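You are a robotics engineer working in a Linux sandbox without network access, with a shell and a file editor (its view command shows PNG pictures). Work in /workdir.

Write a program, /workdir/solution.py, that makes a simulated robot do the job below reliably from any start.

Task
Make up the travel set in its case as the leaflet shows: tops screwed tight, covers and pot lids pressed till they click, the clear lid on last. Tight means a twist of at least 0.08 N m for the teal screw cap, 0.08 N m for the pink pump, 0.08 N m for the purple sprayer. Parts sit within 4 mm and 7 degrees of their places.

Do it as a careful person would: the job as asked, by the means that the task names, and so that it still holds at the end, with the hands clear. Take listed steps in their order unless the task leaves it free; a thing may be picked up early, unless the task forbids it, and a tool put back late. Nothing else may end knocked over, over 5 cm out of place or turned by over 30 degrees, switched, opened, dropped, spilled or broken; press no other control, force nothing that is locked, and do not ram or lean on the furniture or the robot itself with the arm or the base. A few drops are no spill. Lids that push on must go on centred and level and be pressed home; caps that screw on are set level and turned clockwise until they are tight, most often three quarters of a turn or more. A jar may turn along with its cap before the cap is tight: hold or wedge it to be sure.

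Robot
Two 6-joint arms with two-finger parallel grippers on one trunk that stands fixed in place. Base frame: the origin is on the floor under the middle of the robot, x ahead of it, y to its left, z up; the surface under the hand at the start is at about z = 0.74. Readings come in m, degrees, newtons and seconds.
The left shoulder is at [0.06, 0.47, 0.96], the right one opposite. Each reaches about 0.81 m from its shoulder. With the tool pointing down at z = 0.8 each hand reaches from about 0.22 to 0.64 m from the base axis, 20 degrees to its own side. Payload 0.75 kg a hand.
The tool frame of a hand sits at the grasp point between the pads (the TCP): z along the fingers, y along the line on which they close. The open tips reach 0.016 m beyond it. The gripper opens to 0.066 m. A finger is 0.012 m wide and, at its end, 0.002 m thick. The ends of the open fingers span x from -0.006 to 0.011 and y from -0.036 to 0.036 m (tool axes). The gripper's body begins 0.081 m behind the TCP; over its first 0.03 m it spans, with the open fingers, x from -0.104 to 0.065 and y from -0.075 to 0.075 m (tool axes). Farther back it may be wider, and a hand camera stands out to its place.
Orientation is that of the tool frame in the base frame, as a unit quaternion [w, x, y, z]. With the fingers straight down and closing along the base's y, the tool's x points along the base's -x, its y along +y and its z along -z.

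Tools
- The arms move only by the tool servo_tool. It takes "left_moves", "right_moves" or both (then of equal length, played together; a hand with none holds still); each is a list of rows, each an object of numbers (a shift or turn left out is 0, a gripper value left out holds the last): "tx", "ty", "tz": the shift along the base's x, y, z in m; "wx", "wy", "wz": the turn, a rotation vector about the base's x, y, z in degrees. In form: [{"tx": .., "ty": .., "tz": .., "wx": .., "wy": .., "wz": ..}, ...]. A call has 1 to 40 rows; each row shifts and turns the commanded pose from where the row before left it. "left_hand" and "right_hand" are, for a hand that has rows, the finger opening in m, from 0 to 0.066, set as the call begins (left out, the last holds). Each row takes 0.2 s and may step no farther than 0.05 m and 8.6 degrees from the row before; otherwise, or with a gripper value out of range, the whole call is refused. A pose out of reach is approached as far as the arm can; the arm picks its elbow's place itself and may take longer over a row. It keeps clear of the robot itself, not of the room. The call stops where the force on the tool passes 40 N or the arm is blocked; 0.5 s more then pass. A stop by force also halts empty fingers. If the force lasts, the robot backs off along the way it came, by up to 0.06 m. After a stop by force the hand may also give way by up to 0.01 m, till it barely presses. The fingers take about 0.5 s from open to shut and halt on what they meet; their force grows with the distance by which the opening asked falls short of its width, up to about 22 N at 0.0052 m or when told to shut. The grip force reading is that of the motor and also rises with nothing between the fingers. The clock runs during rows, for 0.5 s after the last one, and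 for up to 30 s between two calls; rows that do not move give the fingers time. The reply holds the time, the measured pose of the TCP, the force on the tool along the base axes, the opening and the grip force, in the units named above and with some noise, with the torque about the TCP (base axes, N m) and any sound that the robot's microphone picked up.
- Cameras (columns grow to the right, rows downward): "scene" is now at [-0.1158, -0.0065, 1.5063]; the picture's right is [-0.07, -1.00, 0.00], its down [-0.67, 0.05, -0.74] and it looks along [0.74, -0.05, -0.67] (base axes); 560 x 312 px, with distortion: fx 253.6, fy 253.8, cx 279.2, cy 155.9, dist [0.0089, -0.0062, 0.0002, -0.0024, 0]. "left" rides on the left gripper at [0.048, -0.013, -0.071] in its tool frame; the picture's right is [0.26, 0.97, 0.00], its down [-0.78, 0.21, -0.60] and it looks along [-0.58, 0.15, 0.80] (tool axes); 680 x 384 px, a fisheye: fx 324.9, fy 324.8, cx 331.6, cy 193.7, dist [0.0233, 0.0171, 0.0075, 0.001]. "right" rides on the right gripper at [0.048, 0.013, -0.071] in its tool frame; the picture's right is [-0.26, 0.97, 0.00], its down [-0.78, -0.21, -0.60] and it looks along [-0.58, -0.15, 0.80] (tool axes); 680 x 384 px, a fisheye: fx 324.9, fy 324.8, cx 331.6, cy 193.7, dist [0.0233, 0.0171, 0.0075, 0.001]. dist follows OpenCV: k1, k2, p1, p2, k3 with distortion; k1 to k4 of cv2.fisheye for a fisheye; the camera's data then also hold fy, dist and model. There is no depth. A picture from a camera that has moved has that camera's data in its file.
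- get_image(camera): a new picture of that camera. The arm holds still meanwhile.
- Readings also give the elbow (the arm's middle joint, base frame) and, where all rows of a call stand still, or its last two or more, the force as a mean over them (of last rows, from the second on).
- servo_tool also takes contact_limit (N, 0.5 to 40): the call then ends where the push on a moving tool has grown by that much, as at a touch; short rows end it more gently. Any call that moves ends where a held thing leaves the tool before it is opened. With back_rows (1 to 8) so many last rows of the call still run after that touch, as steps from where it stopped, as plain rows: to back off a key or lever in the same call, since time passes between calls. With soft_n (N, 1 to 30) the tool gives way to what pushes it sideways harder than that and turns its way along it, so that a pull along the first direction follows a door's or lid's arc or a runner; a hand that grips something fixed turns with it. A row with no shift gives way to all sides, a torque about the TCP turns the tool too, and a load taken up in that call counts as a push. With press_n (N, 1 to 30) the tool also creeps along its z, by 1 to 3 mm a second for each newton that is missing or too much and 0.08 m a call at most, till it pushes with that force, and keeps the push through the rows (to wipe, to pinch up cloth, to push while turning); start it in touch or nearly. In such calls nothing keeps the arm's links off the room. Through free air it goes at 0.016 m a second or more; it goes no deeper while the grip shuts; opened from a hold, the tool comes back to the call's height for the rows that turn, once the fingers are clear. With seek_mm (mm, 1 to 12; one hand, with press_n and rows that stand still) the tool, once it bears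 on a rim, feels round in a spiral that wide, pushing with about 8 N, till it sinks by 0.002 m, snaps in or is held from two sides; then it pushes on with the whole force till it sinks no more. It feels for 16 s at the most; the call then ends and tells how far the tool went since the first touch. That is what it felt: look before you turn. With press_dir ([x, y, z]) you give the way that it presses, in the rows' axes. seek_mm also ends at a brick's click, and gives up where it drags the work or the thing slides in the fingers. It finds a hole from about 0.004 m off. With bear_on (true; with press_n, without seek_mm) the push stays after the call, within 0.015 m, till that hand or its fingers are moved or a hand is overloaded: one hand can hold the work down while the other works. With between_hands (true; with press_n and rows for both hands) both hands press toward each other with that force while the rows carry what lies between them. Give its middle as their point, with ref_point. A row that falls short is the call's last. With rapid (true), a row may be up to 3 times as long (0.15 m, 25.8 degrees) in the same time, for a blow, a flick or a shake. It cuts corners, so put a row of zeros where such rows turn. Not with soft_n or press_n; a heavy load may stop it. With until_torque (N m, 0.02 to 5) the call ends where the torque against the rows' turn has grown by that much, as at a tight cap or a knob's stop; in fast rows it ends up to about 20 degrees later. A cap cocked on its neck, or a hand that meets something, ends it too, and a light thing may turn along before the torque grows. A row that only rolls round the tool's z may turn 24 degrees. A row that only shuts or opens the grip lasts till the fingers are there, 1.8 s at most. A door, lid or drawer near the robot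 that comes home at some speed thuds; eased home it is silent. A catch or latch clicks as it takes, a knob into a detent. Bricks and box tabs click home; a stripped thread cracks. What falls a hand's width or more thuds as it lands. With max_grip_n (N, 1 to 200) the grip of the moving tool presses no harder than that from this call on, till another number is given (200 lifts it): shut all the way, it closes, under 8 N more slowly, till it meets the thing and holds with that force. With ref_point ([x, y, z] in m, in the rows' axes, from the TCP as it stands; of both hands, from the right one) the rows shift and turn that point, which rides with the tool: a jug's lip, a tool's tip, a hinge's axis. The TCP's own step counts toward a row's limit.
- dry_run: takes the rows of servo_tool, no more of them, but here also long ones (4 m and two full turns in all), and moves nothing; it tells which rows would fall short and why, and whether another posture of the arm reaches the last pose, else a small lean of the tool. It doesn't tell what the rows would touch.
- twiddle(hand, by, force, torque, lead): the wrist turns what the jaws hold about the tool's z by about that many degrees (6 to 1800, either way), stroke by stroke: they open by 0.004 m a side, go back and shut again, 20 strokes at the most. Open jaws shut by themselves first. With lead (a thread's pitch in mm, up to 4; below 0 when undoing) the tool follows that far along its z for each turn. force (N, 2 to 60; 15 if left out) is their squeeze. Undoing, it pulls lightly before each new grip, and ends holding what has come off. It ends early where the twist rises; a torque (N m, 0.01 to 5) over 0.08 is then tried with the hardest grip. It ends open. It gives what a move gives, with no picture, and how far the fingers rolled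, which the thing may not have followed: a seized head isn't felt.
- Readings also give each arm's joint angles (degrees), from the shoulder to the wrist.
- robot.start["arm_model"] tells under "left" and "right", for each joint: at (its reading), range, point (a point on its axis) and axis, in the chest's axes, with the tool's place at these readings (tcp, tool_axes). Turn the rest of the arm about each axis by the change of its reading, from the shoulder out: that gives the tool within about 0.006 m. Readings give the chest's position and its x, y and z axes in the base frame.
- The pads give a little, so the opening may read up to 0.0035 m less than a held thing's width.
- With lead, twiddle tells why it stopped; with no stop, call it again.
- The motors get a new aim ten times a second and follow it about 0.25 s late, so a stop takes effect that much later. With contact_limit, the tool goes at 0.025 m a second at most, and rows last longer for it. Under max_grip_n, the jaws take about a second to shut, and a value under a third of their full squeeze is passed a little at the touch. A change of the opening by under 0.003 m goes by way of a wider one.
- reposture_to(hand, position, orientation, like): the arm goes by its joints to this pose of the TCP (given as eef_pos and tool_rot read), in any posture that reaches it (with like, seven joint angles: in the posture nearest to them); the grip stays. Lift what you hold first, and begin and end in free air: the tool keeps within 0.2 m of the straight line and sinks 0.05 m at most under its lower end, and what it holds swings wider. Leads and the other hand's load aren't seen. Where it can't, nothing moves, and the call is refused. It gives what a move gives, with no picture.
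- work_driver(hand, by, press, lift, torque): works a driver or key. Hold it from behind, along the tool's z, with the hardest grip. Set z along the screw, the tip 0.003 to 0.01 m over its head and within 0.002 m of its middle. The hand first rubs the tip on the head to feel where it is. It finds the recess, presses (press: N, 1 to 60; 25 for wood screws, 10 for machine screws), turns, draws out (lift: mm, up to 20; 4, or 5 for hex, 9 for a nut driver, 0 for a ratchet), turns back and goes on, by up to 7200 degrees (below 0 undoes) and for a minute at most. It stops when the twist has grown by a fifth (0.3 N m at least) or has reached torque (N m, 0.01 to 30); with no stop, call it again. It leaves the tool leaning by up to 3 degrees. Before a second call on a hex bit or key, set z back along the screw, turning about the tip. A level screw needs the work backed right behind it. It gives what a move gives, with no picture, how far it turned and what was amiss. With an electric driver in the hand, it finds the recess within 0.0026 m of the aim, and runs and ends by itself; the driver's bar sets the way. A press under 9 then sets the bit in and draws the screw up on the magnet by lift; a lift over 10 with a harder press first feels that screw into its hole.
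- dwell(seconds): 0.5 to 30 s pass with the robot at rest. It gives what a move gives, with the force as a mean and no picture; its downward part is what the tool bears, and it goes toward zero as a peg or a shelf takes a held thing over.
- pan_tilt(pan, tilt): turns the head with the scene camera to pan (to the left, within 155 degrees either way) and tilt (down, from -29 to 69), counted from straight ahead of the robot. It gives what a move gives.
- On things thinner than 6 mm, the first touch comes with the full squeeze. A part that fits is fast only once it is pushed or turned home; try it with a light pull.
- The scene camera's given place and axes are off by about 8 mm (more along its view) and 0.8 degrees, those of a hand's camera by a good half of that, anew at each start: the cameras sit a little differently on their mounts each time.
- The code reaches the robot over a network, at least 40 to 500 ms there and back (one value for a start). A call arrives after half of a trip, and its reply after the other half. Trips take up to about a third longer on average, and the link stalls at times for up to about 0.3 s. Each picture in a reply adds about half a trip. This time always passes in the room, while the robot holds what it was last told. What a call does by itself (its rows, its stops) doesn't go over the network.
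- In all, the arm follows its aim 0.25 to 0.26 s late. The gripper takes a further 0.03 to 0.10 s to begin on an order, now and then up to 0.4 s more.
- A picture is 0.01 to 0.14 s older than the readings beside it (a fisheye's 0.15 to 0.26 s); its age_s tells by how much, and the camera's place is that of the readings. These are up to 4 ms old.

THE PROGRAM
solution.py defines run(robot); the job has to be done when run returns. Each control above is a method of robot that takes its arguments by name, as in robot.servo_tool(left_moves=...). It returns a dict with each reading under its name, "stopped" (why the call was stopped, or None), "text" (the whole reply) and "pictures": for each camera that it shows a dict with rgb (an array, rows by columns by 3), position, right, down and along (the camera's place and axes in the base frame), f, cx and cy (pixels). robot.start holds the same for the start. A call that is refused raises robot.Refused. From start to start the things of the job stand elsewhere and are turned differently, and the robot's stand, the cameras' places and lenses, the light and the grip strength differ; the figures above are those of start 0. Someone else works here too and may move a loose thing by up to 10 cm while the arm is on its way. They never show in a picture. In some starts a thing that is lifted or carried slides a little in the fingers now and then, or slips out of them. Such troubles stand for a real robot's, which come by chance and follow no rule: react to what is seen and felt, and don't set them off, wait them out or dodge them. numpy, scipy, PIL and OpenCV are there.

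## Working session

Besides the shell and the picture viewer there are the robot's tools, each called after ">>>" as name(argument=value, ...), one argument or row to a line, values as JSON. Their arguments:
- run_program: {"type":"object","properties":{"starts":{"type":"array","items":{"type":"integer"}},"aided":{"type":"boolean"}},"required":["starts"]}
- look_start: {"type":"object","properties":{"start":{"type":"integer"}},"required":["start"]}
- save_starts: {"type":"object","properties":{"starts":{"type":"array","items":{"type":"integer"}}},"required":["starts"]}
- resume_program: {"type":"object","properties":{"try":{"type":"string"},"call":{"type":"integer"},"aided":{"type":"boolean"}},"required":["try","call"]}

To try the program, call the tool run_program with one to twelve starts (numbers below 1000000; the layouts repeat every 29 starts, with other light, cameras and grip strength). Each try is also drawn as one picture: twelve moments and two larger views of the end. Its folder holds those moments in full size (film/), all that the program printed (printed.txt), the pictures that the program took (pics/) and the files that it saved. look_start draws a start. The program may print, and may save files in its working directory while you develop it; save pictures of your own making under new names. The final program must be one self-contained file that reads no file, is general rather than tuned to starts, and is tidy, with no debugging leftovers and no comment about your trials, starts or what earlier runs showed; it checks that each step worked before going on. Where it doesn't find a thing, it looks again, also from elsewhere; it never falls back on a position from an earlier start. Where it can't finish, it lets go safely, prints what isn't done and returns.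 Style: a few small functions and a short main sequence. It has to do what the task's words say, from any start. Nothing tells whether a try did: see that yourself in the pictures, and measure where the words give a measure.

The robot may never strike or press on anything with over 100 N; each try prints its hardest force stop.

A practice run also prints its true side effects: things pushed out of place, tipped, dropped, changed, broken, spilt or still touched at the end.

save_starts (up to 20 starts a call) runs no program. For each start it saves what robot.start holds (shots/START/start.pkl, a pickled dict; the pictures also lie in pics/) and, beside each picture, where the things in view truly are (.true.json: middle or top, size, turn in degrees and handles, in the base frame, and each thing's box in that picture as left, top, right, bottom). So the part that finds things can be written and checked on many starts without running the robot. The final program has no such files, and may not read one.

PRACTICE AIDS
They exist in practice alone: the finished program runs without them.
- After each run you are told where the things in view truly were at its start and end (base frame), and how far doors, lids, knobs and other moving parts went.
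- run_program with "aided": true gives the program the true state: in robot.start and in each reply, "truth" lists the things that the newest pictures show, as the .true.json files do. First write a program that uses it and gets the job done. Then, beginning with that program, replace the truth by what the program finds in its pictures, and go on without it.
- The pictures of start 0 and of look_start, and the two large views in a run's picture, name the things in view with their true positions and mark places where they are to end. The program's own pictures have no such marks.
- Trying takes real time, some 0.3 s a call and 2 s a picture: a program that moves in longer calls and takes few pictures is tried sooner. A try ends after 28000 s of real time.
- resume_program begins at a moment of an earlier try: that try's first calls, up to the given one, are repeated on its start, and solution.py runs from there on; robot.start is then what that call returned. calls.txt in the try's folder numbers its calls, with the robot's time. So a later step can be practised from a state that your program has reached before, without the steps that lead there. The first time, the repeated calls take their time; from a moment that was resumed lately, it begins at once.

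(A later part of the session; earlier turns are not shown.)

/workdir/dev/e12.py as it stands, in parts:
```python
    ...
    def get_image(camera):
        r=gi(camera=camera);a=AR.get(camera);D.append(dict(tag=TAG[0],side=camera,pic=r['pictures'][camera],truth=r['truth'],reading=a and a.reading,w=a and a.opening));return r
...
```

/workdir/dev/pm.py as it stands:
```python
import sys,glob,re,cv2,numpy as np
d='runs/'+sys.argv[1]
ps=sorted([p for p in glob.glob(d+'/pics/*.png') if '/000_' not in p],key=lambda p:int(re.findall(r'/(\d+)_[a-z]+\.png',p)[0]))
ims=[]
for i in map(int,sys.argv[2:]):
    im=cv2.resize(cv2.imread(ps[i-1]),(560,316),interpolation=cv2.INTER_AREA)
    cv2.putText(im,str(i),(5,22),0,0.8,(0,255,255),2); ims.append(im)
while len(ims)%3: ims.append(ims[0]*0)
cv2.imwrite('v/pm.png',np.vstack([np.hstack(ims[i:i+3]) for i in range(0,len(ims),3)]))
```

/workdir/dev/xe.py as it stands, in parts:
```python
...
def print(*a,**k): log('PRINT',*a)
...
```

View /workdir/v/pm.png

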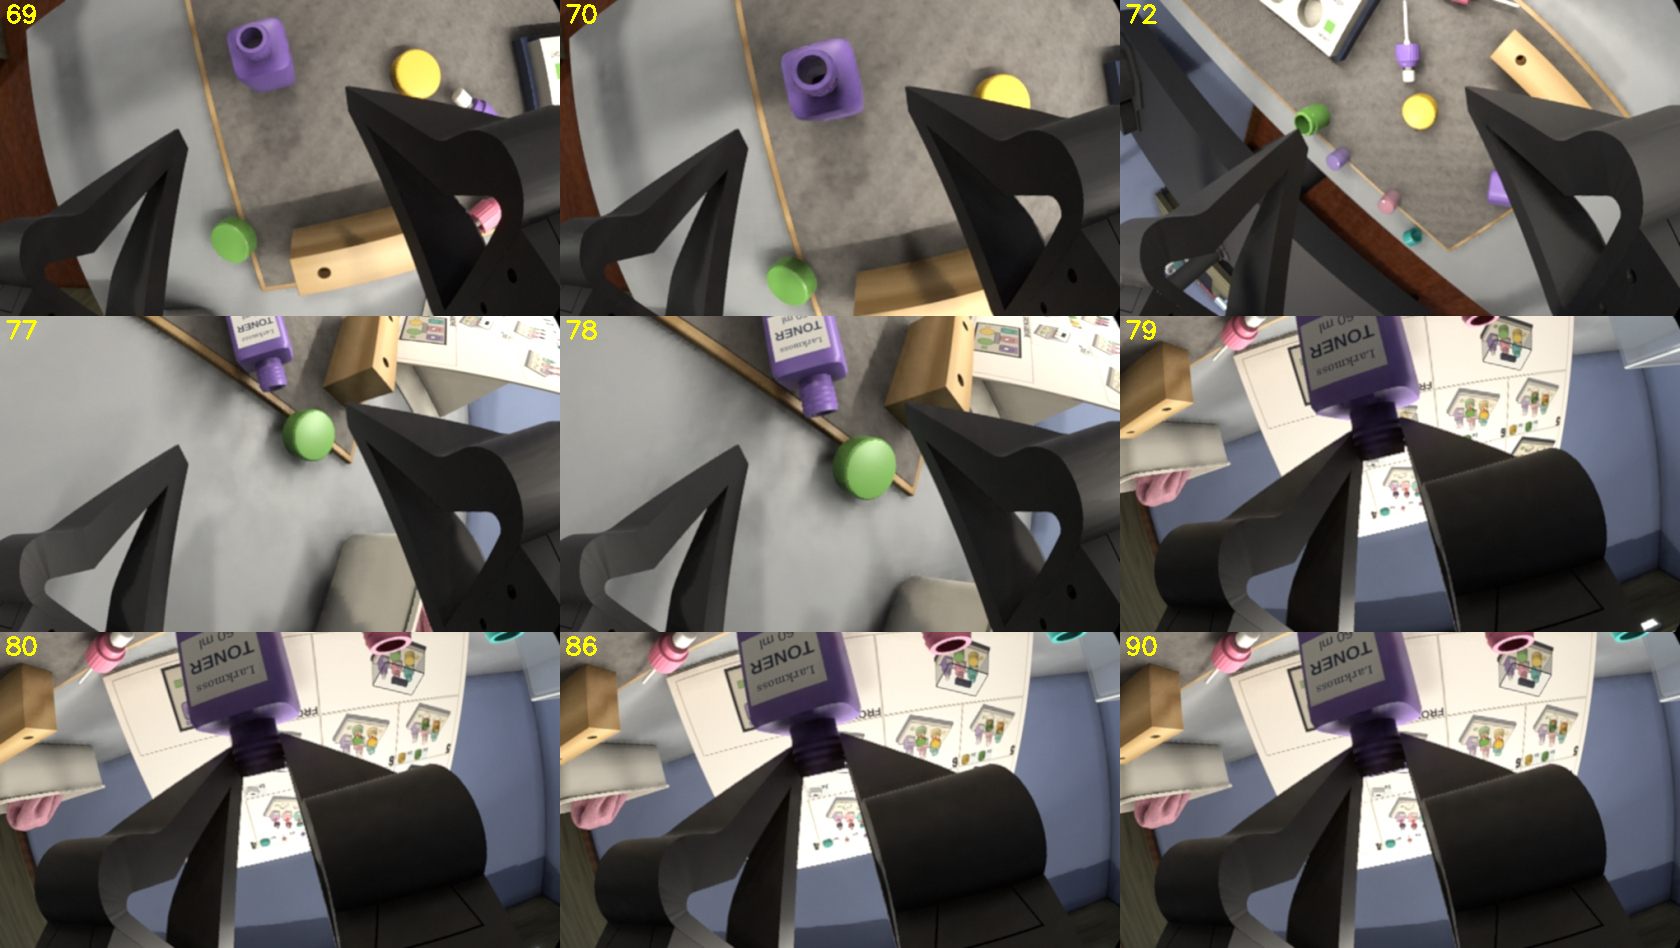

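>>> run_program(
  starts=[227,228,229,230,231,5017,18342,77105,240881,391266,654023,908714],
  aided=false,
)

```text
start 227: the program ran to its end; ended at 1318 s after 924 calls; force stops 0; side effects: none; picture: runs/054_start227/film.png
truly, at the start (base frame, m): teal travel bottle middle [0.42, 0.364, 0.79], turned 177.0 degrees; pink travel bottle middle [0.345, 0.587, 0.782], turned -3.0 degrees; purple travel bottle middle [0.352, 0.334, 0.79], turned -3.0 degrees; yellow travel pot middle [0.327, 0.246, 0.768], turned -173.0 degrees; green travel pot middle [0.321, -0.127, 0.768], turned 3.0 degrees; clear case lid middle [0.525, 0.423, 0.816], turned -90.0 degrees; teal screw cap middle [0.449, 0.288, 0.757], turned -93.0 degrees; pink pump middle [0.475, -0.076, 0.76], turned -123.0 degrees; purple sprayer middle [0.307, 0.018, 0.76], turned 94.0 degrees; pink pump cover middle [0.438, -0.209, 0.762], turned 0.0 degrees; purple sprayer cover middle [0.47, -0.124, 0.762], turned -161.0 degrees; yellow pot lid middle [0.562, 0.028, 0.756], turned 45.0 degrees; green pot lid middle [0.696, -0.201, 0.748], turned 34.0 degrees; travel case middle [0.495, 0.168, 0.764], turned -90.0 degrees; brown felt board middle [0.455, 0.168, 0.771], turned -90.0 degrees
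truly, at the end (base frame, m): teal travel bottle middle [0.522, 0.223, 0.796], turned -91.0 degrees; pink travel bottle middle [0.521, 0.166, 0.796], turned -93.0 degrees; purple travel bottle middle [0.521, 0.111, 0.796], turned -92.0 degrees; yellow travel pot middle [0.466, 0.199, 0.786], turned -43.0 degrees; green travel pot middle [0.465, 0.136, 0.786], turned 90.0 degrees; clear case lid middle [0.495, 0.167, 0.832], turned -91.0 degrees; teal screw cap middle [0.522, 0.223, 0.832], turned -166.0 degrees; pink pump middle [0.521, 0.166, 0.82], turned 106.0 degrees; purple sprayer middle [0.521, 0.111, 0.82], turned 120.0 degrees; pink pump cover middle [0.521, 0.166, 0.855], turned 115.0 degrees; purple sprayer cover middle [0.521, 0.111, 0.855], turned -154.0 degrees; yellow pot lid middle [0.465, 0.199, 0.806], turned 176.0 degrees; green pot lid middle [0.465, 0.136, 0.805], turned -69.0 degrees
truly, parts that move: pedal bin lid turns from 0 (shut) to 94 (open) degrees: -0 at the start, -0 to -0 on the way, -0 at the end
The travel set is made up.

start 228: the program ran to its end; ended at 1779 s after 1116 calls; force stops 0; side effects: none; picture: runs/054_start228/film.png
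truly, at the start (base frame, m): teal travel bottle middle [0.561, 0.144, 0.79], turned -82.0 degrees; pink travel bottle middle [0.459, 0.251, 0.79], turned -107.0 degrees; purple travel bottle middle [0.342, 0.44, 0.757], turned 18.0 degrees; yellow travel pot middle [0.651, 0.139, 0.768], turned -94.0 degrees; green travel pot middle [0.352, 0.034, 0.768], turned -171.0 degrees; clear case lid middle [0.653, 0.332, 0.816], turned 168.0 degrees; teal screw cap middle [0.496, -0.32, 0.757], turned -77.0 degrees; pink pump middle [0.574, -0.407, 0.758], turned 69.0 degrees; purple sprayer middle [0.398, -0.041, 0.76], turned -147.0 degrees; pink pump cover middle [0.546, -0.113, 0.762], turned -107.0 degrees; purple sprayer cover middle [0.369, -0.36, 0.762], turned 38.0 degrees; yellow pot lid middle [0.531, -0.241, 0.756], turned 125.0 degrees; green pot lid middle [0.463, -0.138, 0.756], turned -72.0 degrees; brown felt board middle [0.505, 0.018, 0.771], turned -90.0 degrees; travel case middle [0.545, 0.018, 0.764], turned -90.0 degrees
truly, at the end (base frame, m): teal travel bottle middle [0.57, 0.078, 0.796], turned -91.0 degrees; pink travel bottle middle [0.571, 0.022, 0.796], turned -91.0 degrees; purple travel bottle middle [0.57, -0.034, 0.796], turned -90.0 degrees; yellow travel pot middle [0.514, 0.055, 0.786], turned -61.0 degrees; green travel pot middle [0.515, -0.01, 0.786], turned -139.0 degrees; clear case lid middle [0.544, 0.022, 0.832], turned 90.0 degrees; teal screw cap middle [0.57, 0.078, 0.832], turned 19.0 degrees; pink pump middle [0.571, 0.022, 0.82], turned 95.0 degrees; purple sprayer middle [0.57, -0.034, 0.82], turned 73.0 degrees; pink pump cover middle [0.571, 0.022, 0.855], turned -151.0 degrees; purple sprayer cover middle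 [0.57, -0.034, 0.855], turned 4.0 degrees; yellow pot lid middle [0.514, 0.055, 0.805], turned -167.0 degrees; green pot lid middle [0.515, -0.01, 0.805], turned -144.0 degrees
truly, parts that move: pedal bin lid turns from 0 (shut) to 94 (open) degrees: -0 at the start, -0 to -0 on the way, -0 at the end
A setback with the yellow pot lid: the yellow pot lid is not where it was.
A setback with the clear lid: stopped in row 2 (left hand): the held thing left the tool; the commanded pose is now the measured one.
The travel set is made up.

start 229: the program ran to its end; ended at 1338 s after 1033 calls; force stops 0; side effects: none; picture: runs/054_start229/film.png
truly, at the start (base frame, m): teal travel bottle middle [0.4, 0.23, 0.79], turned -54.0 degrees; pink travel bottle middle [0.457, 0.461, 0.782], turned 84.0 degrees; purple travel bottle middle [0.448, 0.337, 0.79], turned -115.0 degrees; yellow travel pot middle [0.389, 0.43, 0.76], turned -28.0 degrees; green travel pot middle [0.36, 0.331, 0.768], turned 99.0 degrees; clear case lid middle [0.578, 0.244, 0.816], turned -106.0 degrees; teal screw cap middle [0.506, -0.16, 0.757], turned -146.0 degrees; pink pump middle [0.524, -0.327, 0.76], turned 71.0 degrees; purple sprayer middle [0.362, -0.151, 0.76], turned 72.0 degrees; pink pump cover middle [0.635, -0.345, 0.762], turned 155.0 degrees; purple sprayer cover middle [0.387, -0.09, 0.762], turned -44.0 degrees; yellow pot lid middle [0.436, -0.026, 0.756], turned 82.0 degrees; green pot lid middle [0.361, -0.333, 0.756], turned 79.0 degrees; travel case middle [0.545, 0.018, 0.764], turned -90.0 degrees; brown felt board middle [0.505, 0.018, 0.771], turned -90.0 degrees
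truly, at the end (base frame, m): teal travel bottle middle [0.571, 0.073, 0.796], turned -94.0 degrees; pink travel bottle middle [0.571, 0.016, 0.796], turned -91.0 degrees; purple travel bottle middle [0.57, -0.039, 0.796], turned -92.0 degrees; yellow travel pot middle [0.516, 0.049, 0.786], turned -120.0 degrees; green travel pot middle [0.515, -0.015, 0.786], turned 125.0 degrees; clear case lid middle [0.543, 0.018, 0.832], turned -91.0 degrees; teal screw cap middle [0.571, 0.073, 0.832], turned -149.0 degrees; pink pump middle [0.571, 0.016, 0.82], turned 123.0 degrees; purple sprayer middle [0.57, -0.039, 0.82], turned 108.0 degrees; pink pump cover middle [0.571, 0.016, 0.855], turned 165.0 degrees; purple sprayer cover middle [0.57, -0.039, 0.855], turned -8.0 degrees; yellow pot lid middle [0.516, 0.049, 0.805], turned 104.0 degrees; green pot lid middle [0.515, -0.015, 0.805], turned 44.0 degrees
truly, parts that move: pedal bin lid turns from 0 (shut) to 94 (open) degrees: -0 at the start, -0 to -0 on the way, -0 at the end
The travel set is made up.

start 230: the program ran to its end; ended at 1378 s after 963 calls; force stops 0; side effects: none; picture: runs/054_start230/film.png
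truly, at the start (base frame, m): teal travel bottle middle [0.39, 0.467, 0.782], turned -59.0 degrees; pink travel bottle middle [0.464, 0.483, 0.757], turned 3.0 degrees; purple travel bottle middle [0.411, 0.322, 0.79], turned 115.0 degrees; yellow travel pot middle [0.301, -0.075, 0.768], turned 58.0 degrees; green travel pot middle [0.379, -0.164, 0.768], turned -17.0 degrees; clear case lid middle [0.525, 0.273, 0.816], turned -90.0 degrees; teal screw cap middle [0.603, -0.205, 0.757], turned -50.0 degrees; pink pump middle [0.507, -0.429, 0.757], turned -1.0 degrees; purple sprayer middle [0.297, -0.206, 0.753], turned -104.0 degrees; pink pump cover middle [0.303, -0.253, 0.762], turned -46.0 degrees; purple sprayer cover middle [0.508, -0.206, 0.762], turned -78.0 degrees; yellow pot lid middle [0.517, -0.149, 0.756], turned -21.0 degrees; green pot lid middle [0.556, -0.349, 0.756], turned 32.0 degrees; brown felt board middle [0.455, 0.018, 0.771], turned -90.0 degrees; travel case middle [0.495, 0.018, 0.764], turned -90.0 degrees
truly, at the end (base frame, m): teal travel bottle middle [0.523, 0.075, 0.796], turned -91.0 degrees; pink travel bottle middle [0.523, 0.02, 0.796], turned -91.0 degrees; purple travel bottle middle [0.523, -0.036, 0.796], turned -90.0 degrees; yellow travel pot middle [0.467, 0.051, 0.786], turned 107.0 degrees; green travel pot middle [0.468, -0.013, 0.786], turned -122.0 degrees; clear case lid middle [0.497, 0.019, 0.832], turned -90.0 degrees; teal screw cap middle [0.523, 0.075, 0.832], turned 37.0 degrees; pink pump middle [0.523, 0.02, 0.82], turned -136.0 degrees; purple sprayer middle [0.523, -0.036, 0.82], turned 15.0 degrees; pink pump cover middle [0.523, 0.02, 0.855], turned -98.0 degrees; purple sprayer cover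 middle [0.523, -0.036, 0.855], turned 28.0 degrees; yellow pot lid middle [0.467, 0.051, 0.805], turned 16.0 degrees; green pot lid middle [0.468, -0.013, 0.805], turned -41.0 degrees
truly, parts that move: pedal bin lid turns from 0 (shut) to 94 (open) degrees: -0 at the start, -0 to -0 on the way, -0 at the end
A setback with the yellow pot lid: the hand has met something.
A setback with the green pot lid: stopped in row 8 (right hand): the held thing left the tool; the commanded pose is now the measured one.
The travel set is made up.

start 231: the program ran to its end; ended at 1463 s after 976 calls; force stops 0; side effects: none; picture: runs/054_start231/film.png
truly, at the start (base frame, m): teal travel bottle middle [0.349, 0.119, 0.79], turned 38.0 degrees; pink travel bottle middle [0.418, 0.579, 0.782], turned -142.0 degrees; purple travel bottle middle [0.315, 0.467, 0.79], turned -71.0 degrees; yellow travel pot middle [0.426, 0.518, 0.764], turned 172.0 degrees; green travel pot middle [0.317, 0.043, 0.768], turned -122.0 degrees; clear case lid middle [0.497, 0.357, 0.816], turned -169.0 degrees; teal screw cap middle [0.433, -0.027, 0.757], turned -175.0 degrees; pink pump middle [0.605, 0.0, 0.76], turned -63.0 degrees; purple sprayer middle [0.555, -0.265, 0.761], turned 112.0 degrees; pink pump cover middle [0.345, -0.291, 0.753], turned 10.0 degrees; purple sprayer cover middle [0.485, -0.056, 0.762], turned 125.0 degrees; yellow pot lid middle [0.295, -0.215, 0.755], turned 96.0 degrees; green pot lid middle [0.419, -0.221, 0.756], turned -76.0 degrees; travel case middle [0.495, 0.118, 0.764], turned -90.0 degrees; brown felt board middle [0.455, 0.118, 0.771], turned -90.0 degrees
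truly, at the end (base frame, m): teal travel bottle middle [0.524, 0.171, 0.796], turned -92.0 degrees; pink travel bottle middle [0.523, 0.116, 0.796], turned -92.0 degrees; purple travel bottle middle [0.521, 0.06, 0.796], turned -94.0 degrees; yellow travel pot middle [0.467, 0.149, 0.786], turned 112.0 degrees; green travel pot middle [0.466, 0.084, 0.786], turned -167.0 degrees; clear case lid middle [0.496, 0.117, 0.832], turned -91.0 degrees; teal screw cap middle [0.524, 0.171, 0.832], turned -111.0 degrees; pink pump middle [0.523, 0.116, 0.82], turned 110.0 degrees; purple sprayer middle [0.521, 0.06, 0.82], turned 90.0 degrees; pink pump cover middle [0.523, 0.116, 0.855], turned 139.0 degrees; purple sprayer cover middle [0.521, 0.06, 0.855], turned 115.0 degrees; yellow pot lid middle [0.467, 0.149, 0.805], turned -74.0 degrees; green pot lid middle [0.466, 0.084, 0.805], turned -151.0 degrees
truly, parts that move: pedal bin lid turns from 0 (shut) to 94 (open) degrees: -0 at the start, -0 to -0 on the way, -0 at the end
The travel set is made up.

start 5017: the program ran to its end; ended at 1455 s after 1015 calls; force stops 0; side effects: none; picture: runs/054_start5017/film.png
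truly, at the start (base frame, m): teal travel bottle middle [0.463, 0.438, 0.79], turned -80.0 degrees; pink travel bottle middle [0.629, 0.371, 0.79], turned 167.0 degrees; purple travel bottle middle [0.366, 0.158, 0.79], turned 123.0 degrees; yellow travel pot middle [0.434, 0.204, 0.768], turned 174.0 degrees; green travel pot middle [0.432, 0.115, 0.768], turned 75.0 degrees; clear case lid middle [0.586, 0.262, 0.816], turned -177.0 degrees; teal screw cap middle [0.45, -0.252, 0.757], turned 24.0 degrees; pink pump middle [0.424, -0.205, 0.76], turned 66.0 degrees; purple sprayer middle [0.419, -0.029, 0.76], turned 45.0 degrees; pink pump cover middle [0.518, -0.069, 0.762], turned -24.0 degrees; purple sprayer cover middle [0.376, -0.214, 0.762], turned 103.0 degrees; yellow pot lid middle [0.513, -0.252, 0.756], turned -134.0 degrees; green pot lid middle [0.646, -0.121, 0.756], turned -42.0 degrees; travel case middle [0.545, 0.068, 0.764], turned -90.0 degrees; brown felt board middle [0.505, 0.068, 0.771], turned -90.0 degrees
truly, at the end (base frame, m): teal travel bottle middle [0.571, 0.124, 0.796], turned -91.0 degrees; pink travel bottle middle [0.571, 0.068, 0.796], turned -92.0 degrees; purple travel bottle middle [0.571, 0.012, 0.796], turned -91.0 degrees; yellow travel pot middle [0.515, 0.099, 0.786], turned -168.0 degrees; green travel pot middle [0.515, 0.035, 0.786], turned 75.0 degrees; clear case lid middle [0.543, 0.069, 0.832], turned 90.0 degrees; teal screw cap middle [0.571, 0.124, 0.832], turned -34.0 degrees; pink pump middle [0.571, 0.068, 0.82], turned -112.0 degrees; purple sprayer middle [0.571, 0.012, 0.82], turned 102.0 degrees; pink pump cover middle [0.571, 0.068, 0.855], turned -145.0 degrees; purple sprayer cover middle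 [0.571, 0.012, 0.855], turned 170.0 degrees; yellow pot lid middle [0.515, 0.099, 0.805], turned 108.0 degrees; green pot lid middle [0.515, 0.035, 0.805], turned -43.0 degrees
A setback with the pink pump: the pink pump is not where it was.
The travel set is made up.

start 18342: the program ran to its end; ended at 1448 s after 980 calls; force stops 0; side effects: none; picture: runs/054_start18342/film.png
truly, at the start (base frame, m): teal travel bottle middle [0.417, 0.15, 0.79], turned -33.0 degrees; pink travel bottle middle [0.361, 0.248, 0.79], turned -5.0 degrees; purple travel bottle middle [0.338, 0.466, 0.763], turned -175.0 degrees; yellow travel pot middle [0.399, 0.306, 0.768], turned 61.0 degrees; green travel pot middle [0.335, -0.08, 0.768], turned 104.0 degrees; clear case lid middle [0.541, 0.245, 0.816], turned 82.0 degrees; teal screw cap middle [0.281, -0.303, 0.753], turned -98.0 degrees; pink pump middle [0.584, -0.155, 0.76], turned -157.0 degrees; purple sprayer middle [0.501, -0.13, 0.76], turned -49.0 degrees; pink pump cover middle [0.314, -0.238, 0.762], turned -148.0 degrees; purple sprayer cover middle [0.309, -0.142, 0.762], turned -92.0 degrees; yellow pot lid middle [0.446, -0.189, 0.756], turned 12.0 degrees; green pot lid middle [0.547, -0.37, 0.754], turned -46.0 degrees; travel case middle [0.495, 0.018, 0.764], turned -90.0 degrees; brown felt board middle [0.455, 0.018, 0.771], turned -90.0 degrees
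truly, at the end (base frame, m): teal travel bottle middle [0.521, 0.074, 0.796], turned -93.0 degrees; pink travel bottle middle [0.52, 0.018, 0.796], turned -92.0 degrees; purple travel bottle middle [0.519, -0.037, 0.796], turned -93.0 degrees; yellow travel pot middle [0.465, 0.052, 0.786], turned -7.0 degrees; green travel pot middle [0.464, -0.012, 0.786], turned 24.0 degrees; clear case lid middle [0.493, 0.019, 0.832], turned 88.0 degrees; teal screw cap middle [0.521, 0.074, 0.832], turned -179.0 degrees; pink pump middle [0.52, 0.018, 0.82], turned 77.0 degrees; purple sprayer middle [0.519, -0.037, 0.82], turned 75.0 degrees; pink pump cover middle [0.52, 0.018, 0.855], turned 161.0 degrees; purple sprayer cover middle [0.519, -0.037, 0.855], turned -148.0 degrees; yellow pot lid middle [0.465, 0.052, 0.805], turned -33.0 degrees; green pot lid middle [0.464, -0.012, 0.805], turned 52.0 degrees
truly, parts that move: pedal bin lid turns from 0 (shut) to 94 (open) degrees: -0 at the start, -0 to -0 on the way, -0 at the end
A setback with the purple bottle: the purple bottle is not where it was.
The travel set is made up.

start 77105: the program ran to its end; ended at 1366 s after 958 calls; force stops 0; side effects: none; picture: runs/054_start77105/film.png
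truly, at the start (base frame, m): teal travel bottle middle [0.446, 0.432, 0.782], turned 153.0 degrees; pink travel bottle middle [0.374, 0.451, 0.782], turned -165.0 degrees; purple travel bottle middle [0.304, 0.301, 0.79], turned -33.0 degrees; yellow travel pot middle [0.309, -0.23, 0.768], turned -27.0 degrees; green travel pot middle [0.33, 0.206, 0.768], turned 55.0 degrees; clear case lid middle [0.506, 0.238, 0.816], turned -62.0 degrees; teal screw cap middle [0.65, -0.293, 0.749], turned 47.0 degrees; pink pump middle [0.341, -0.172, 0.76], turned -156.0 degrees; purple sprayer middle [0.434, -0.103, 0.76], turned -96.0 degrees; pink pump cover middle [0.586, -0.163, 0.762], turned -126.0 degrees; purple sprayer cover middle [0.408, -0.397, 0.754], turned 172.0 degrees; yellow pot lid middle [0.505, -0.216, 0.756], turned 41.0 degrees; green pot lid middle [0.389, 0.009, 0.756], turned 156.0 degrees; travel case middle [0.495, 0.018, 0.764], turned -90.0 degrees; brown felt board middle [0.455, 0.018, 0.771], turned -90.0 degrees; travel set leaflet middle [0.748, 0.143, 0.873], turned -85.0 degrees
truly, at the end (base frame, m): teal travel bottle middle [0.521, 0.075, 0.796], turned -92.0 degrees; pink travel bottle middle [0.52, 0.019, 0.796], turned -91.0 degrees; purple travel bottle middle [0.519, -0.037, 0.796], turned -91.0 degrees; yellow travel pot middle [0.465, 0.052, 0.786], turned 35.0 degrees; green travel pot middle [0.464, -0.012, 0.786], turned 56.0 degrees; clear case lid middle [0.493, 0.019, 0.832], turned -91.0 degrees; teal screw cap middle [0.521, 0.075, 0.832], turned 92.0 degrees; pink pump middle [0.52, 0.019, 0.82], turned 105.0 degrees; purple sprayer middle [0.519, -0.037, 0.82], turned 89.0 degrees; pink pump cover middle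 [0.52, 0.019, 0.855], turned -48.0 degrees; purple sprayer cover middle [0.519, -0.037, 0.855], turned 148.0 degrees; yellow pot lid middle [0.465, 0.052, 0.805], turned 100.0 degrees; green pot lid middle [0.464, -0.012, 0.805], turned -114.0 degrees
truly, parts that move: pedal bin lid turns from 0 (shut) to 94 (open) degrees: -0 at the start, -0 to -0 on the way, -0 at the end
A setback with the green pot lid: the fingers have missed the green pot lid.
The travel set is made up.

start 240881: the program ran to its end; ended at 1347 s after 942 calls; force stops 0; side effects: none; picture: runs/054_start240881/film.png
truly, at the start (base frame, m): teal travel bottle middle [0.426, 0.298, 0.79], turned 117.0 degrees; pink travel bottle middle [0.404, 0.437, 0.79], turned 14.0 degrees; purple travel bottle middle [0.351, 0.156, 0.79], turned -45.0 degrees; yellow travel pot middle [0.384, 0.231, 0.768], turned -95.0 degrees; green travel pot middle [0.343, -0.004, 0.768], turned 150.0 degrees; clear case lid middle [0.58, 0.492, 0.816], turned -150.0 degrees; teal screw cap middle [0.627, -0.092, 0.749], turned -127.0 degrees; pink pump middle [0.603, -0.183, 0.76], turned -19.0 degrees; purple sprayer middle [0.36, 0.084, 0.76], turned -22.0 degrees; pink pump cover middle [0.499, 0.024, 0.762], turned -37.0 degrees; purple sprayer cover middle [0.395, -0.076, 0.762], turned 144.0 degrees; yellow pot lid middle [0.449, -0.247, 0.748], turned 157.0 degrees; green pot lid middle [0.418, -0.174, 0.756], turned 46.0 degrees; travel case middle [0.495, 0.168, 0.764], turned -90.0 degrees; brown felt board middle [0.455, 0.168, 0.771], turned -90.0 degrees; travel set leaflet middle [0.753, 0.158, 0.873], turned -90.0 degrees
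truly, at the end (base frame, m): teal travel bottle middle [0.521, 0.224, 0.796], turned -93.0 degrees; pink travel bottle middle [0.52, 0.168, 0.796], turned -92.0 degrees; purple travel bottle middle [0.52, 0.111, 0.796], turned -92.0 degrees; yellow travel pot middle [0.464, 0.2, 0.786], turned -71.0 degrees; green travel pot middle [0.465, 0.136, 0.786], turned 129.0 degrees; clear case lid middle [0.493, 0.169, 0.832], turned 89.0 degrees; teal screw cap middle [0.521, 0.224, 0.832], turned 147.0 degrees; pink pump middle [0.52, 0.168, 0.82], turned 10.0 degrees; purple sprayer middle [0.52, 0.111, 0.82], turned 128.0 degrees; pink pump cover middle [0.52, 0.168, 0.855], turned -111.0 degrees; purple sprayer cover middle [0.52, 0.111, 0.855], turned -164.0 degrees; yellow pot lid middle [0.464, 0.2, 0.805], turned 8.0 degrees; green pot lid middle [0.465, 0.136, 0.805], turned 58.0 degrees
A setback with the teal screw cap: the teal screw cap is not where it was.
A setback with the yellow pot lid: stopped in row 12 (right hand): the held thing left the tool; the commanded pose is now the measured one.
The travel set is made up.

start 391266: the program ran to its end; ended at 1512 s after 914 calls; force stops 0; side effects: none; picture: runs/054_start391266/film.png
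truly, at the start (base frame, m): teal travel bottle middle [0.39, 0.467, 0.782], turned -59.0 degrees; pink travel bottle middle [0.464, 0.483, 0.757], turned 3.0 degrees; purple travel bottle middle [0.411, 0.322, 0.79], turned 115.0 degrees; yellow travel pot middle [0.301, -0.075, 0.768], turned 58.0 degrees; green travel pot middle [0.379, -0.164, 0.768], turned -17.0 degrees; clear case lid middle [0.525, 0.273, 0.816], turned -90.0 degrees; teal screw cap middle [0.603, -0.205, 0.757], turned -50.0 degrees; pink pump middle [0.507, -0.429, 0.757], turned -1.0 degrees; purple sprayer middle [0.297, -0.206, 0.753], turned -104.0 degrees; pink pump cover middle [0.303, -0.253, 0.762], turned -46.0 degrees; purple sprayer cover middle [0.508, -0.206, 0.762], turned -78.0 degrees; yellow pot lid middle [0.517, -0.149, 0.756], turned -21.0 degrees; green pot lid middle [0.556, -0.349, 0.756], turned 32.0 degrees; travel case middle [0.495, 0.018, 0.764], turned -90.0 degrees; brown felt board middle [0.455, 0.018, 0.771], turned -90.0 degrees; travel set leaflet middle [0.762, 0.097, 0.873], turned -80.0 degrees
truly, at the end (base frame, m): teal travel bottle middle [0.522, 0.076, 0.796], turned -92.0 degrees; pink travel bottle middle [0.523, 0.02, 0.796], turned -92.0 degrees; purple travel bottle middle [0.522, -0.036, 0.796], turned -92.0 degrees; yellow travel pot middle [0.466, 0.053, 0.786], turned 116.0 degrees; green travel pot middle [0.467, -0.011, 0.786], turned -127.0 degrees; clear case lid middle [0.496, 0.019, 0.832], turned -91.0 degrees; teal screw cap middle [0.522, 0.076, 0.832], turned 47.0 degrees; pink pump middle [0.523, 0.02, 0.82], turned 147.0 degrees; purple sprayer middle [0.522, -0.036, 0.82], turned 6.0 degrees; pink pump cover middle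 [0.523, 0.02, 0.855], turned -110.0 degrees; purple sprayer cover middle [0.522, -0.036, 0.855], turned 27.0 degrees; yellow pot lid middle [0.466, 0.053, 0.805], turned 41.0 degrees; green pot lid middle [0.467, -0.011, 0.805], turned -34.0 degrees
truly, parts that move: pedal bin lid turns from 0 (shut) to 94 (open) degrees: -0 at the start, -0 to -0 on the way, -0 at the end
The travel set is made up.

start 654023: the program ran to its end; ended at 1344 s after 903 calls; force stops 0; side effects: none; picture: runs/054_start654023/film.png
truly, at the start (base frame, m): teal travel bottle middle [0.321, 0.113, 0.79], turned -29.0 degrees; pink travel bottle middle [0.414, 0.155, 0.79], turned 41.0 degrees; purple travel bottle middle [0.353, 0.03, 0.79], turned 138.0 degrees; yellow travel pot middle [0.423, 0.219, 0.768], turned -105.0 degrees; green travel pot middle [0.51, -0.187, 0.768], turned 177.0 degrees; clear case lid middle [0.505, 0.405, 0.816], turned 110.0 degrees; teal screw cap middle [0.29, -0.247, 0.753], turned -3.0 degrees; pink pump middle [0.717, -0.309, 0.753], turned 17.0 degrees; purple sprayer middle [0.577, -0.34, 0.76], turned 81.0 degrees; pink pump cover middle [0.56, -0.149, 0.762], turned -154.0 degrees; purple sprayer cover middle [0.36, -0.318, 0.762], turned -141.0 degrees; yellow pot lid middle [0.338, -0.383, 0.748], turned 60.0 degrees; green pot lid middle [0.449, -0.333, 0.756], turned -70.0 degrees; travel case middle [0.495, 0.018, 0.764], turned -90.0 degrees; brown felt board middle [0.455, 0.018, 0.771], turned -90.0 degrees; travel set leaflet middle [0.773, 0.088, 0.873], turned -85.0 degrees
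truly, at the end (base frame, m): teal travel bottle middle [0.523, 0.073, 0.796], turned -94.0 degrees; pink travel bottle middle [0.522, 0.017, 0.796], turned -91.0 degrees; purple travel bottle middle [0.521, -0.039, 0.796], turned -93.0 degrees; yellow travel pot middle [0.467, 0.051, 0.786], turned -50.0 degrees; green travel pot middle [0.466, -0.014, 0.786], turned 73.0 degrees; clear case lid middle [0.495, 0.018, 0.832], turned -92.0 degrees; teal screw cap middle [0.523, 0.073, 0.832], turned -130.0 degrees; pink pump middle [0.522, 0.017, 0.82], turned 159.0 degrees; purple sprayer middle [0.521, -0.039, 0.82], turned -174.0 degrees; pink pump cover middle [0.522, 0.017, 0.855], turned -67.0 degrees; purple sprayer cover middle [0.521, -0.039, 0.855], turned -52.0 degrees; yellow pot lid middle [0.467, 0.051, 0.805], turned 20.0 degrees; green pot lid middle [0.466, -0.014, 0.805], turned -131.0 degrees
A setback with the purple cover: the purple cover is not where it was.
The travel set is made up.

start 908714: the program ran to its end; ended at 1372 s after 956 calls; force stops 0; side effects: none; picture: runs/054_start908714/film.png
truly, at the start (base frame, m): teal travel bottle middle [0.349, 0.119, 0.79], turned 39.0 degrees; pink travel bottle middle [0.418, 0.58, 0.782], turned -142.0 degrees; purple travel bottle middle [0.315, 0.467, 0.79], turned -71.0 degrees; yellow travel pot middle [0.426, 0.518, 0.764], turned 172.0 degrees; green travel pot middle [0.317, 0.043, 0.768], turned -122.0 degrees; clear case lid middle [0.497, 0.357, 0.816], turned -169.0 degrees; teal screw cap middle [0.433, -0.027, 0.757], turned -175.0 degrees; pink pump middle [0.605, 0.0, 0.76], turned -63.0 degrees; purple sprayer middle [0.555, -0.264, 0.761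], turned 112.0 degrees; pink pump cover middle [0.345, -0.291, 0.753], turned 10.0 degrees; purple sprayer cover middle [0.485, -0.056, 0.762], turned 125.0 degrees; yellow pot lid middle [0.295, -0.215, 0.755], turned 96.0 degrees; green pot lid middle [0.419, -0.221, 0.756], turned -76.0 degrees; travel case middle [0.495, 0.118, 0.764], turned -90.0 degrees; brown felt board middle [0.455, 0.118, 0.771], turned -90.0 degrees
truly, at the end (base frame, m): teal travel bottle middle [0.521, 0.175, 0.796], turned -92.0 degrees; pink travel bottle middle [0.522, 0.119, 0.796], turned -91.0 degrees; purple travel bottle middle [0.522, 0.063, 0.796], turned -92.0 degrees; yellow travel pot middle [0.464, 0.15, 0.786], turned 109.0 degrees; green travel pot middle [0.466, 0.086, 0.786], turned 119.0 degrees; clear case lid middle [0.494, 0.119, 0.832], turned -90.0 degrees; teal screw cap middle [0.521, 0.175, 0.832], turned 148.0 degrees; pink pump middle [0.522, 0.119, 0.82], turned 116.0 degrees; purple sprayer middle [0.522, 0.063, 0.82], turned 93.0 degrees; pink pump cover middle [0.522, 0.119, 0.855], turned 135.0 degrees; purple sprayer cover middle [0.522, 0.063, 0.855], turned 94.0 degrees; yellow pot lid middle [0.464, 0.15, 0.805], turned -12.0 degrees; green pot lid middle [0.466, 0.086, 0.805], turned 172.0 degrees
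truly, parts that move: pedal bin lid turns from 0 (shut) to 94 (open) degrees: -0 at the start, -0 to -0 on the way, -0 at the end
The travel set is made up.
```

```bash
cd /workdir && grep get_image runs/054_start227/calls.txt | awk '{printf "%d:%s(c%s) ", NR, $2, $1}' | tr ' ' '\n' | tail -26 | tr '\n' ' '; echo; tail -150 runs/054_start227/calls.txt | head -75 | awk '{printf "%s:%s%s ", $1,$2,($4=="get_image"?"*":"")}'
```

```text
136:1076.0(c714) 137:1077.9(c716) 138:1093.3(c733) 139:1095.2(c735) 140:1114.4(c757) 141:1116.3(c759) 142:1131.7(c777) 143:1133.6(c779) 144:1152.7(c800) 145:1155.0(c802) 146:1168.6(c805) 147:1172.9(c807) 148:1174.6(c809) 149:1187.0(c815) 150:1201.6(c824) 151:1205.6(c826) 152:1207.5(c828) 153:1221.5(c836) 154:1223.3(c838) 155:1242.0(c858) 156:1244.1(c860) 157:1253.0(c862) 158:1255.1(c864) 159:1264.2(c870) 160:1291.0(c898) 161:1313.9(c923) 
775:1130.1 776:1131.6 777:1131.7* 778:1133.4 779:1133.6* 780:1134.5 781:1135.5 782:1136.6 783:1137.6 784:1138.5 785:1139.3 786:1140.2 787:1141.0 788:1141.8 789:1142.7 790:1143.5 791:1144.4 792:1145.3 793:1146.2 794:1147.0 795:1147.9 796:1148.7 797:1149.7 798:1151.0 799:1152.6 800:1152.7* 801:1154.9 802:1155.0* 803:1164.8 804:1168.5 805:1168.6* 806:1172.8 807:1172.9* 808:1174.5 809:1174.6* 810:1175.9 811:1177.2 812:1178.7 813:1180.0 814:1186.8 815:1187.0* 816:1188.2 817:1189.2 818:1190.1 819:1191.6 820:1192.8 821:1194.3 822:1198.8 823:1201.4 824:1201.6* 825:1205.5 826:1205.6* 827:1207.4 828:1207.5* 829:1208.9 830:1210.3 831:1211.1 832:1212.2 833:1213.2 834:1214.5 835:1221.3 836:1221.5* 837:1223.2 838:1223.3* 839:1224.3 840:1225.3 841:1226.6 842:1227.4 843:1228.2 844:1229.1 845:1230.0 846:1230.9 847:1231.7 848:1232.5 849:1233.4 
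```

```bash
cd /workdir && python dev/pm.py 054_start227 142 143 144 145 150 156 && cat > solution.py <<'E'
def run(robot):
    print(robot.start["text"][:900])
    for cam in ("left", "right"):
        r = robot.get_image(camera=cam)
        t = r.get("truth")
        items = t.items() if isinstance(t, dict) else enumerate(t)
        for k, v in items:
            if "yellow" in str(k) + str(v):
                print(cam, k, str(v)[:260])
E
```

```text
(no output)
```

View /workdir/v/pm.png

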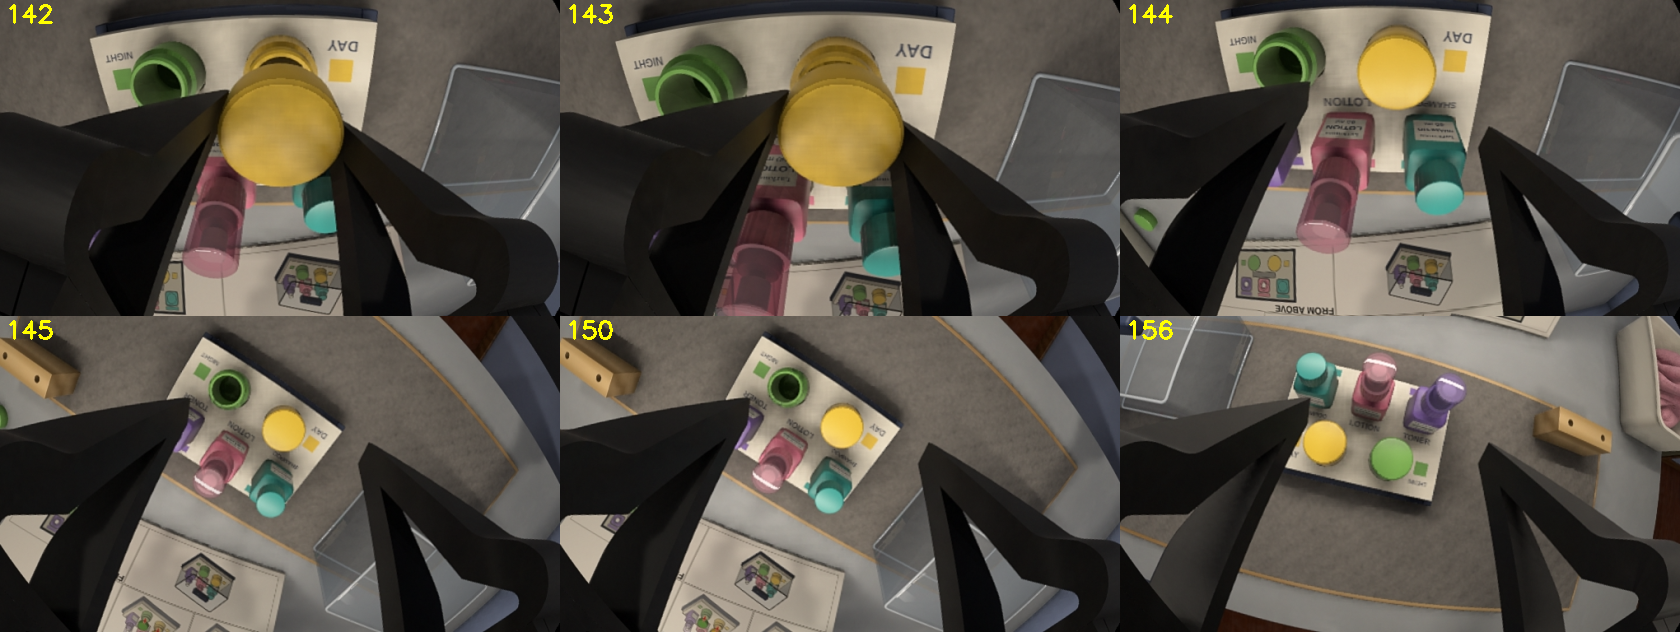

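>>> resume_program(
  try="054_start227",
  call=795,
  aided=true,
)

```text
start 227: the program ran to its end; ended at 1148 s after 2 calls; force stops 0; side effects: tk yellow is still touched; tk yellow lid is still touched; picture: runs/055_start227/film.png
truly, at the start (base frame, m): teal travel bottle middle [0.42, 0.364, 0.79], turned 177.0 degrees; pink travel bottle middle [0.345, 0.587, 0.782], turned -3.0 degrees; purple travel bottle middle [0.352, 0.334, 0.79], turned -3.0 degrees; yellow travel pot middle [0.327, 0.246, 0.768], turned -173.0 degrees; green travel pot middle [0.321, -0.127, 0.768], turned 3.0 degrees; clear case lid middle [0.525, 0.423, 0.816], turned -90.0 degrees; teal screw cap middle [0.449, 0.288, 0.757], turned -93.0 degrees; pink pump middle [0.475, -0.076, 0.76], turned -123.0 degrees; purple sprayer middle [0.307, 0.018, 0.76], turned 94.0 degrees; pink pump cover middle [0.438, -0.209, 0.762], turned 0.0 degrees; purple sprayer cover middle [0.47, -0.124, 0.762], turned -161.0 degrees; yellow pot lid middle [0.562, 0.028, 0.756], turned 45.0 degrees; green pot lid middle [0.696, -0.201, 0.748], turned 34.0 degrees; travel case middle [0.495, 0.168, 0.764], turned -90.0 degrees; brown felt board middle [0.455, 0.168, 0.771], turned -90.0 degrees
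truly, at the end (base frame, m): teal travel bottle middle [0.522, 0.223, 0.796], turned -92.0 degrees; pink travel bottle middle [0.521, 0.167, 0.796], turned -93.0 degrees; purple travel bottle middle [0.521, 0.111, 0.796], turned -92.0 degrees; yellow travel pot middle [0.465, 0.199, 0.786], turned -44.0 degrees; green travel pot middle [0.464, 0.135, 0.786], turned 89.0 degrees; clear case lid middle [0.525, 0.423, 0.816], turned -90.0 degrees; teal screw cap middle [0.522, 0.223, 0.832], turned -166.0 degrees; pink pump middle [0.521, 0.167, 0.82], turned 106.0 degrees; purple sprayer middle [0.521, 0.111, 0.82], turned 120.0 degrees; pink pump cover middle [0.521, 0.167, 0.855], turned 115.0 degrees; purple sprayer cover middle [0.521, 0.111, 0.855], turned -154.0 degrees; yellow pot lid middle [0.465, 0.2, 0.805], turned 175.0 degrees; green pot lid middle [0.696, -0.201, 0.748], turned 34.0 degrees; travel case middle [0.494, 0.167, 0.764], turned -91.0 degrees; brown felt board middle [0.455, 0.168, 0.771], turned -90.0 degrees; travel set leaflet middle [0.784, 0.144, 0.873], turned -79.0 degrees
truly, parts that move: pedal bin lid turns from 0 (shut) to 94 (open) degrees: -0 at the start, -0 to -0 on the way, -0 at the end
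time_s: 1147.9
left_eef_pos: [0.4691, 0.2005, 0.8111]
left_tool_rot: [0.0, 0.132, 0.991, 0.008]
left_ft_force: [-2.2, 1.5, 22.5]
left_torque: [-0.06, 0.13, 0.0]
left_grip_width: 0.0384
left_finger_force: 33.0
left_joint angles: [33.7, 38.0, 0.0, 81.8, -0.9, 60.8, 19.0]
left_elbow: [0.2526, 0.3433, 1.1612]
right_eef_pos: [0.2811, -0.4884, 1.0365]
right_tool_rot: [-0.002, -0.025, 0.999, -0.022]
right_ft_force: [0.3, 0.5, -0.3]
right_torque: [0.02, 0.01, 0.01]
right_grip_width: 0.0661
right_finger_force: 0.0
right_joint angles: [-2.5, -25.9, 0.0, 119.7, -2.5, 86.3, -5.2]
right_elbow: [-0.0189, -0.469, 1.2574]
left joints allow a turn about the tool's z of: [190.0, -150.0]
chest position: [-0.0002, -0.0001, 0.9599]
chest axes: [[1.0, 0.0, 0.0003], [0.0, 1.0, 0.0001], [-0.0003, -0.0001, 1.0]]
head pan, tilt: [0.0, 52.1]
heard: snap
left 3 {'name': 'yellow travel pot', 'centre': [0.465, 0.199, 0.786], 'size': [0.039, 0.039, 0.04], 'yaw': -44.0, 'tilt': 0, 'foot_top_z': [0.766, 0.806]}
left 11 {'name': 'yellow pot lid', 'centre': [0.465, 0.2, 0.805], 'size': [0.04, 0.04, 0.016], 'yaw': 175.0, 'tilt': 0, 'foot_top_z': [0.797, 0.813]}
right 3 {'name': 'yellow travel pot', 'centre': [0.465, 0.199, 0.786], 'size': [0.039, 0.039, 0.04], 'yaw': -44.0, 'tilt': 0, 'foot_top_z': [0.766, 0.806]}
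right 11 {'name': 'yellow pot lid', 'centre': [0.465, 0.2, 0.805], 'size': [0.04, 0.04, 0.016], 'yaw': 175.0, 'tilt': 0, 'foot_top_z': [0.797, 0.813]}
```

>>> resume_program(
  try="054_start227",
  call=860,
  aided=true,
)

```text
start 227: the program ran to its end; ended at 1245 s after 2 calls; force stops 0; side effects: none; picture: runs/056_start227/film.png
truly, at the start (base frame, m): teal travel bottle middle [0.42, 0.364, 0.79], turned 177.0 degrees; pink travel bottle middle [0.345, 0.587, 0.782], turned -3.0 degrees; purple travel bottle middle [0.352, 0.334, 0.79], turned -3.0 degrees; yellow travel pot middle [0.327, 0.246, 0.768], turned -173.0 degrees; green travel pot middle [0.321, -0.127, 0.768], turned 3.0 degrees; clear case lid middle [0.525, 0.423, 0.816], turned -90.0 degrees; teal screw cap middle [0.449, 0.288, 0.757], turned -93.0 degrees; pink pump middle [0.475, -0.076, 0.76], turned -123.0 degrees; purple sprayer middle [0.307, 0.018, 0.76], turned 94.0 degrees; pink pump cover middle [0.438, -0.209, 0.762], turned 0.0 degrees; purple sprayer cover middle [0.47, -0.124, 0.762], turned -161.0 degrees; yellow pot lid middle [0.562, 0.028, 0.756], turned 45.0 degrees; green pot lid middle [0.696, -0.201, 0.748], turned 34.0 degrees; travel case middle [0.495, 0.168, 0.764], turned -90.0 degrees; brown felt board middle [0.455, 0.168, 0.771], turned -90.0 degrees
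truly, at the end (base frame, m): teal travel bottle middle [0.522, 0.223, 0.796], turned -91.0 degrees; pink travel bottle middle [0.521, 0.166, 0.796], turned -93.0 degrees; purple travel bottle middle [0.521, 0.111, 0.796], turned -92.0 degrees; yellow travel pot middle [0.466, 0.199, 0.786], turned -43.0 degrees; green travel pot middle [0.465, 0.136, 0.786], turned 90.0 degrees; clear case lid middle [0.525, 0.423, 0.816], turned -90.0 degrees; teal screw cap middle [0.522, 0.223, 0.832], turned -166.0 degrees; pink pump middle [0.521, 0.166, 0.82], turned 106.0 degrees; purple sprayer middle [0.521, 0.111, 0.82], turned 120.0 degrees; pink pump cover middle [0.521, 0.166, 0.855], turned 115.0 degrees; purple sprayer cover middle [0.521, 0.111, 0.855], turned -154.0 degrees; yellow pot lid middle [0.465, 0.199, 0.806], turned 176.0 degrees; green pot lid middle [0.465, 0.136, 0.805], turned -69.0 degrees; travel case middle [0.494, 0.167, 0.764], turned -91.0 degrees; brown felt board middle [0.455, 0.168, 0.771], turned -90.0 degrees; travel set leaflet middle [0.784, 0.144, 0.873], turned -79.0 degrees
taken
left 3 {'name': 'yellow travel pot', 'centre': [0.466, 0.199, 0.786], 'size': [0.039, 0.039, 0.04], 'yaw': -43.0, 'tilt': 0, 'foot_top_z': [0.766, 0.806]}
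left 11 {'name': 'yellow pot lid', 'centre': [0.465, 0.199, 0.806], 'size': [0.04, 0.04, 0.016], 'yaw': 176.0, 'tilt': 0, 'foot_top_z': [0.798, 0.814]}
right 3 {'name': 'yellow travel pot', 'centre': [0.466, 0.199, 0.786], 'size': [0.039, 0.039, 0.04], 'yaw': -43.0, 'tilt': 0, 'foot_top_z': [0.766, 0.806]}
right 11 {'name': 'yellow pot lid', 'centre': [0.465, 0.199, 0.806], 'size': [0.04, 0.04, 0.016], 'yaw': 176.0, 'tilt': 0, 'foot_top_z': [0.798, 0.814]}
```

```bash
cd /workdir && cat > solution.py <<'E'
import re
def show(tag, r):
    t = [(v["name"][7:], v["centre"], v["foot_top_z"], v["yaw"], v["tilt"]) for v in r.get("truth") or [] if "yellow" in v["name"]]
    print(tag, r.get("left_eef_pos"), r.get("left_ft_force"), r.get("left_grip_width"), re.findall("heard.*", r["text"]), r["stopped"], t)
def run(robot):
    show("start", robot.start)
    show("img", robot.get_image(camera="left"))
    show("open", robot.servo_tool(left_moves=[{"tz": 0}] * 2))
    show("img", robot.get_image(camera="left"))
    show("shut", robot.servo_tool(left_moves=[{"tz": 0}] * 4, left_hand=0))
    for k in range(3):
        show("up", robot.servo_tool(left_moves=[{"tz": 0.002}] * 3))
        show("img", robot.get_image(camera="left"))
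E
```

```text
(no output)
```

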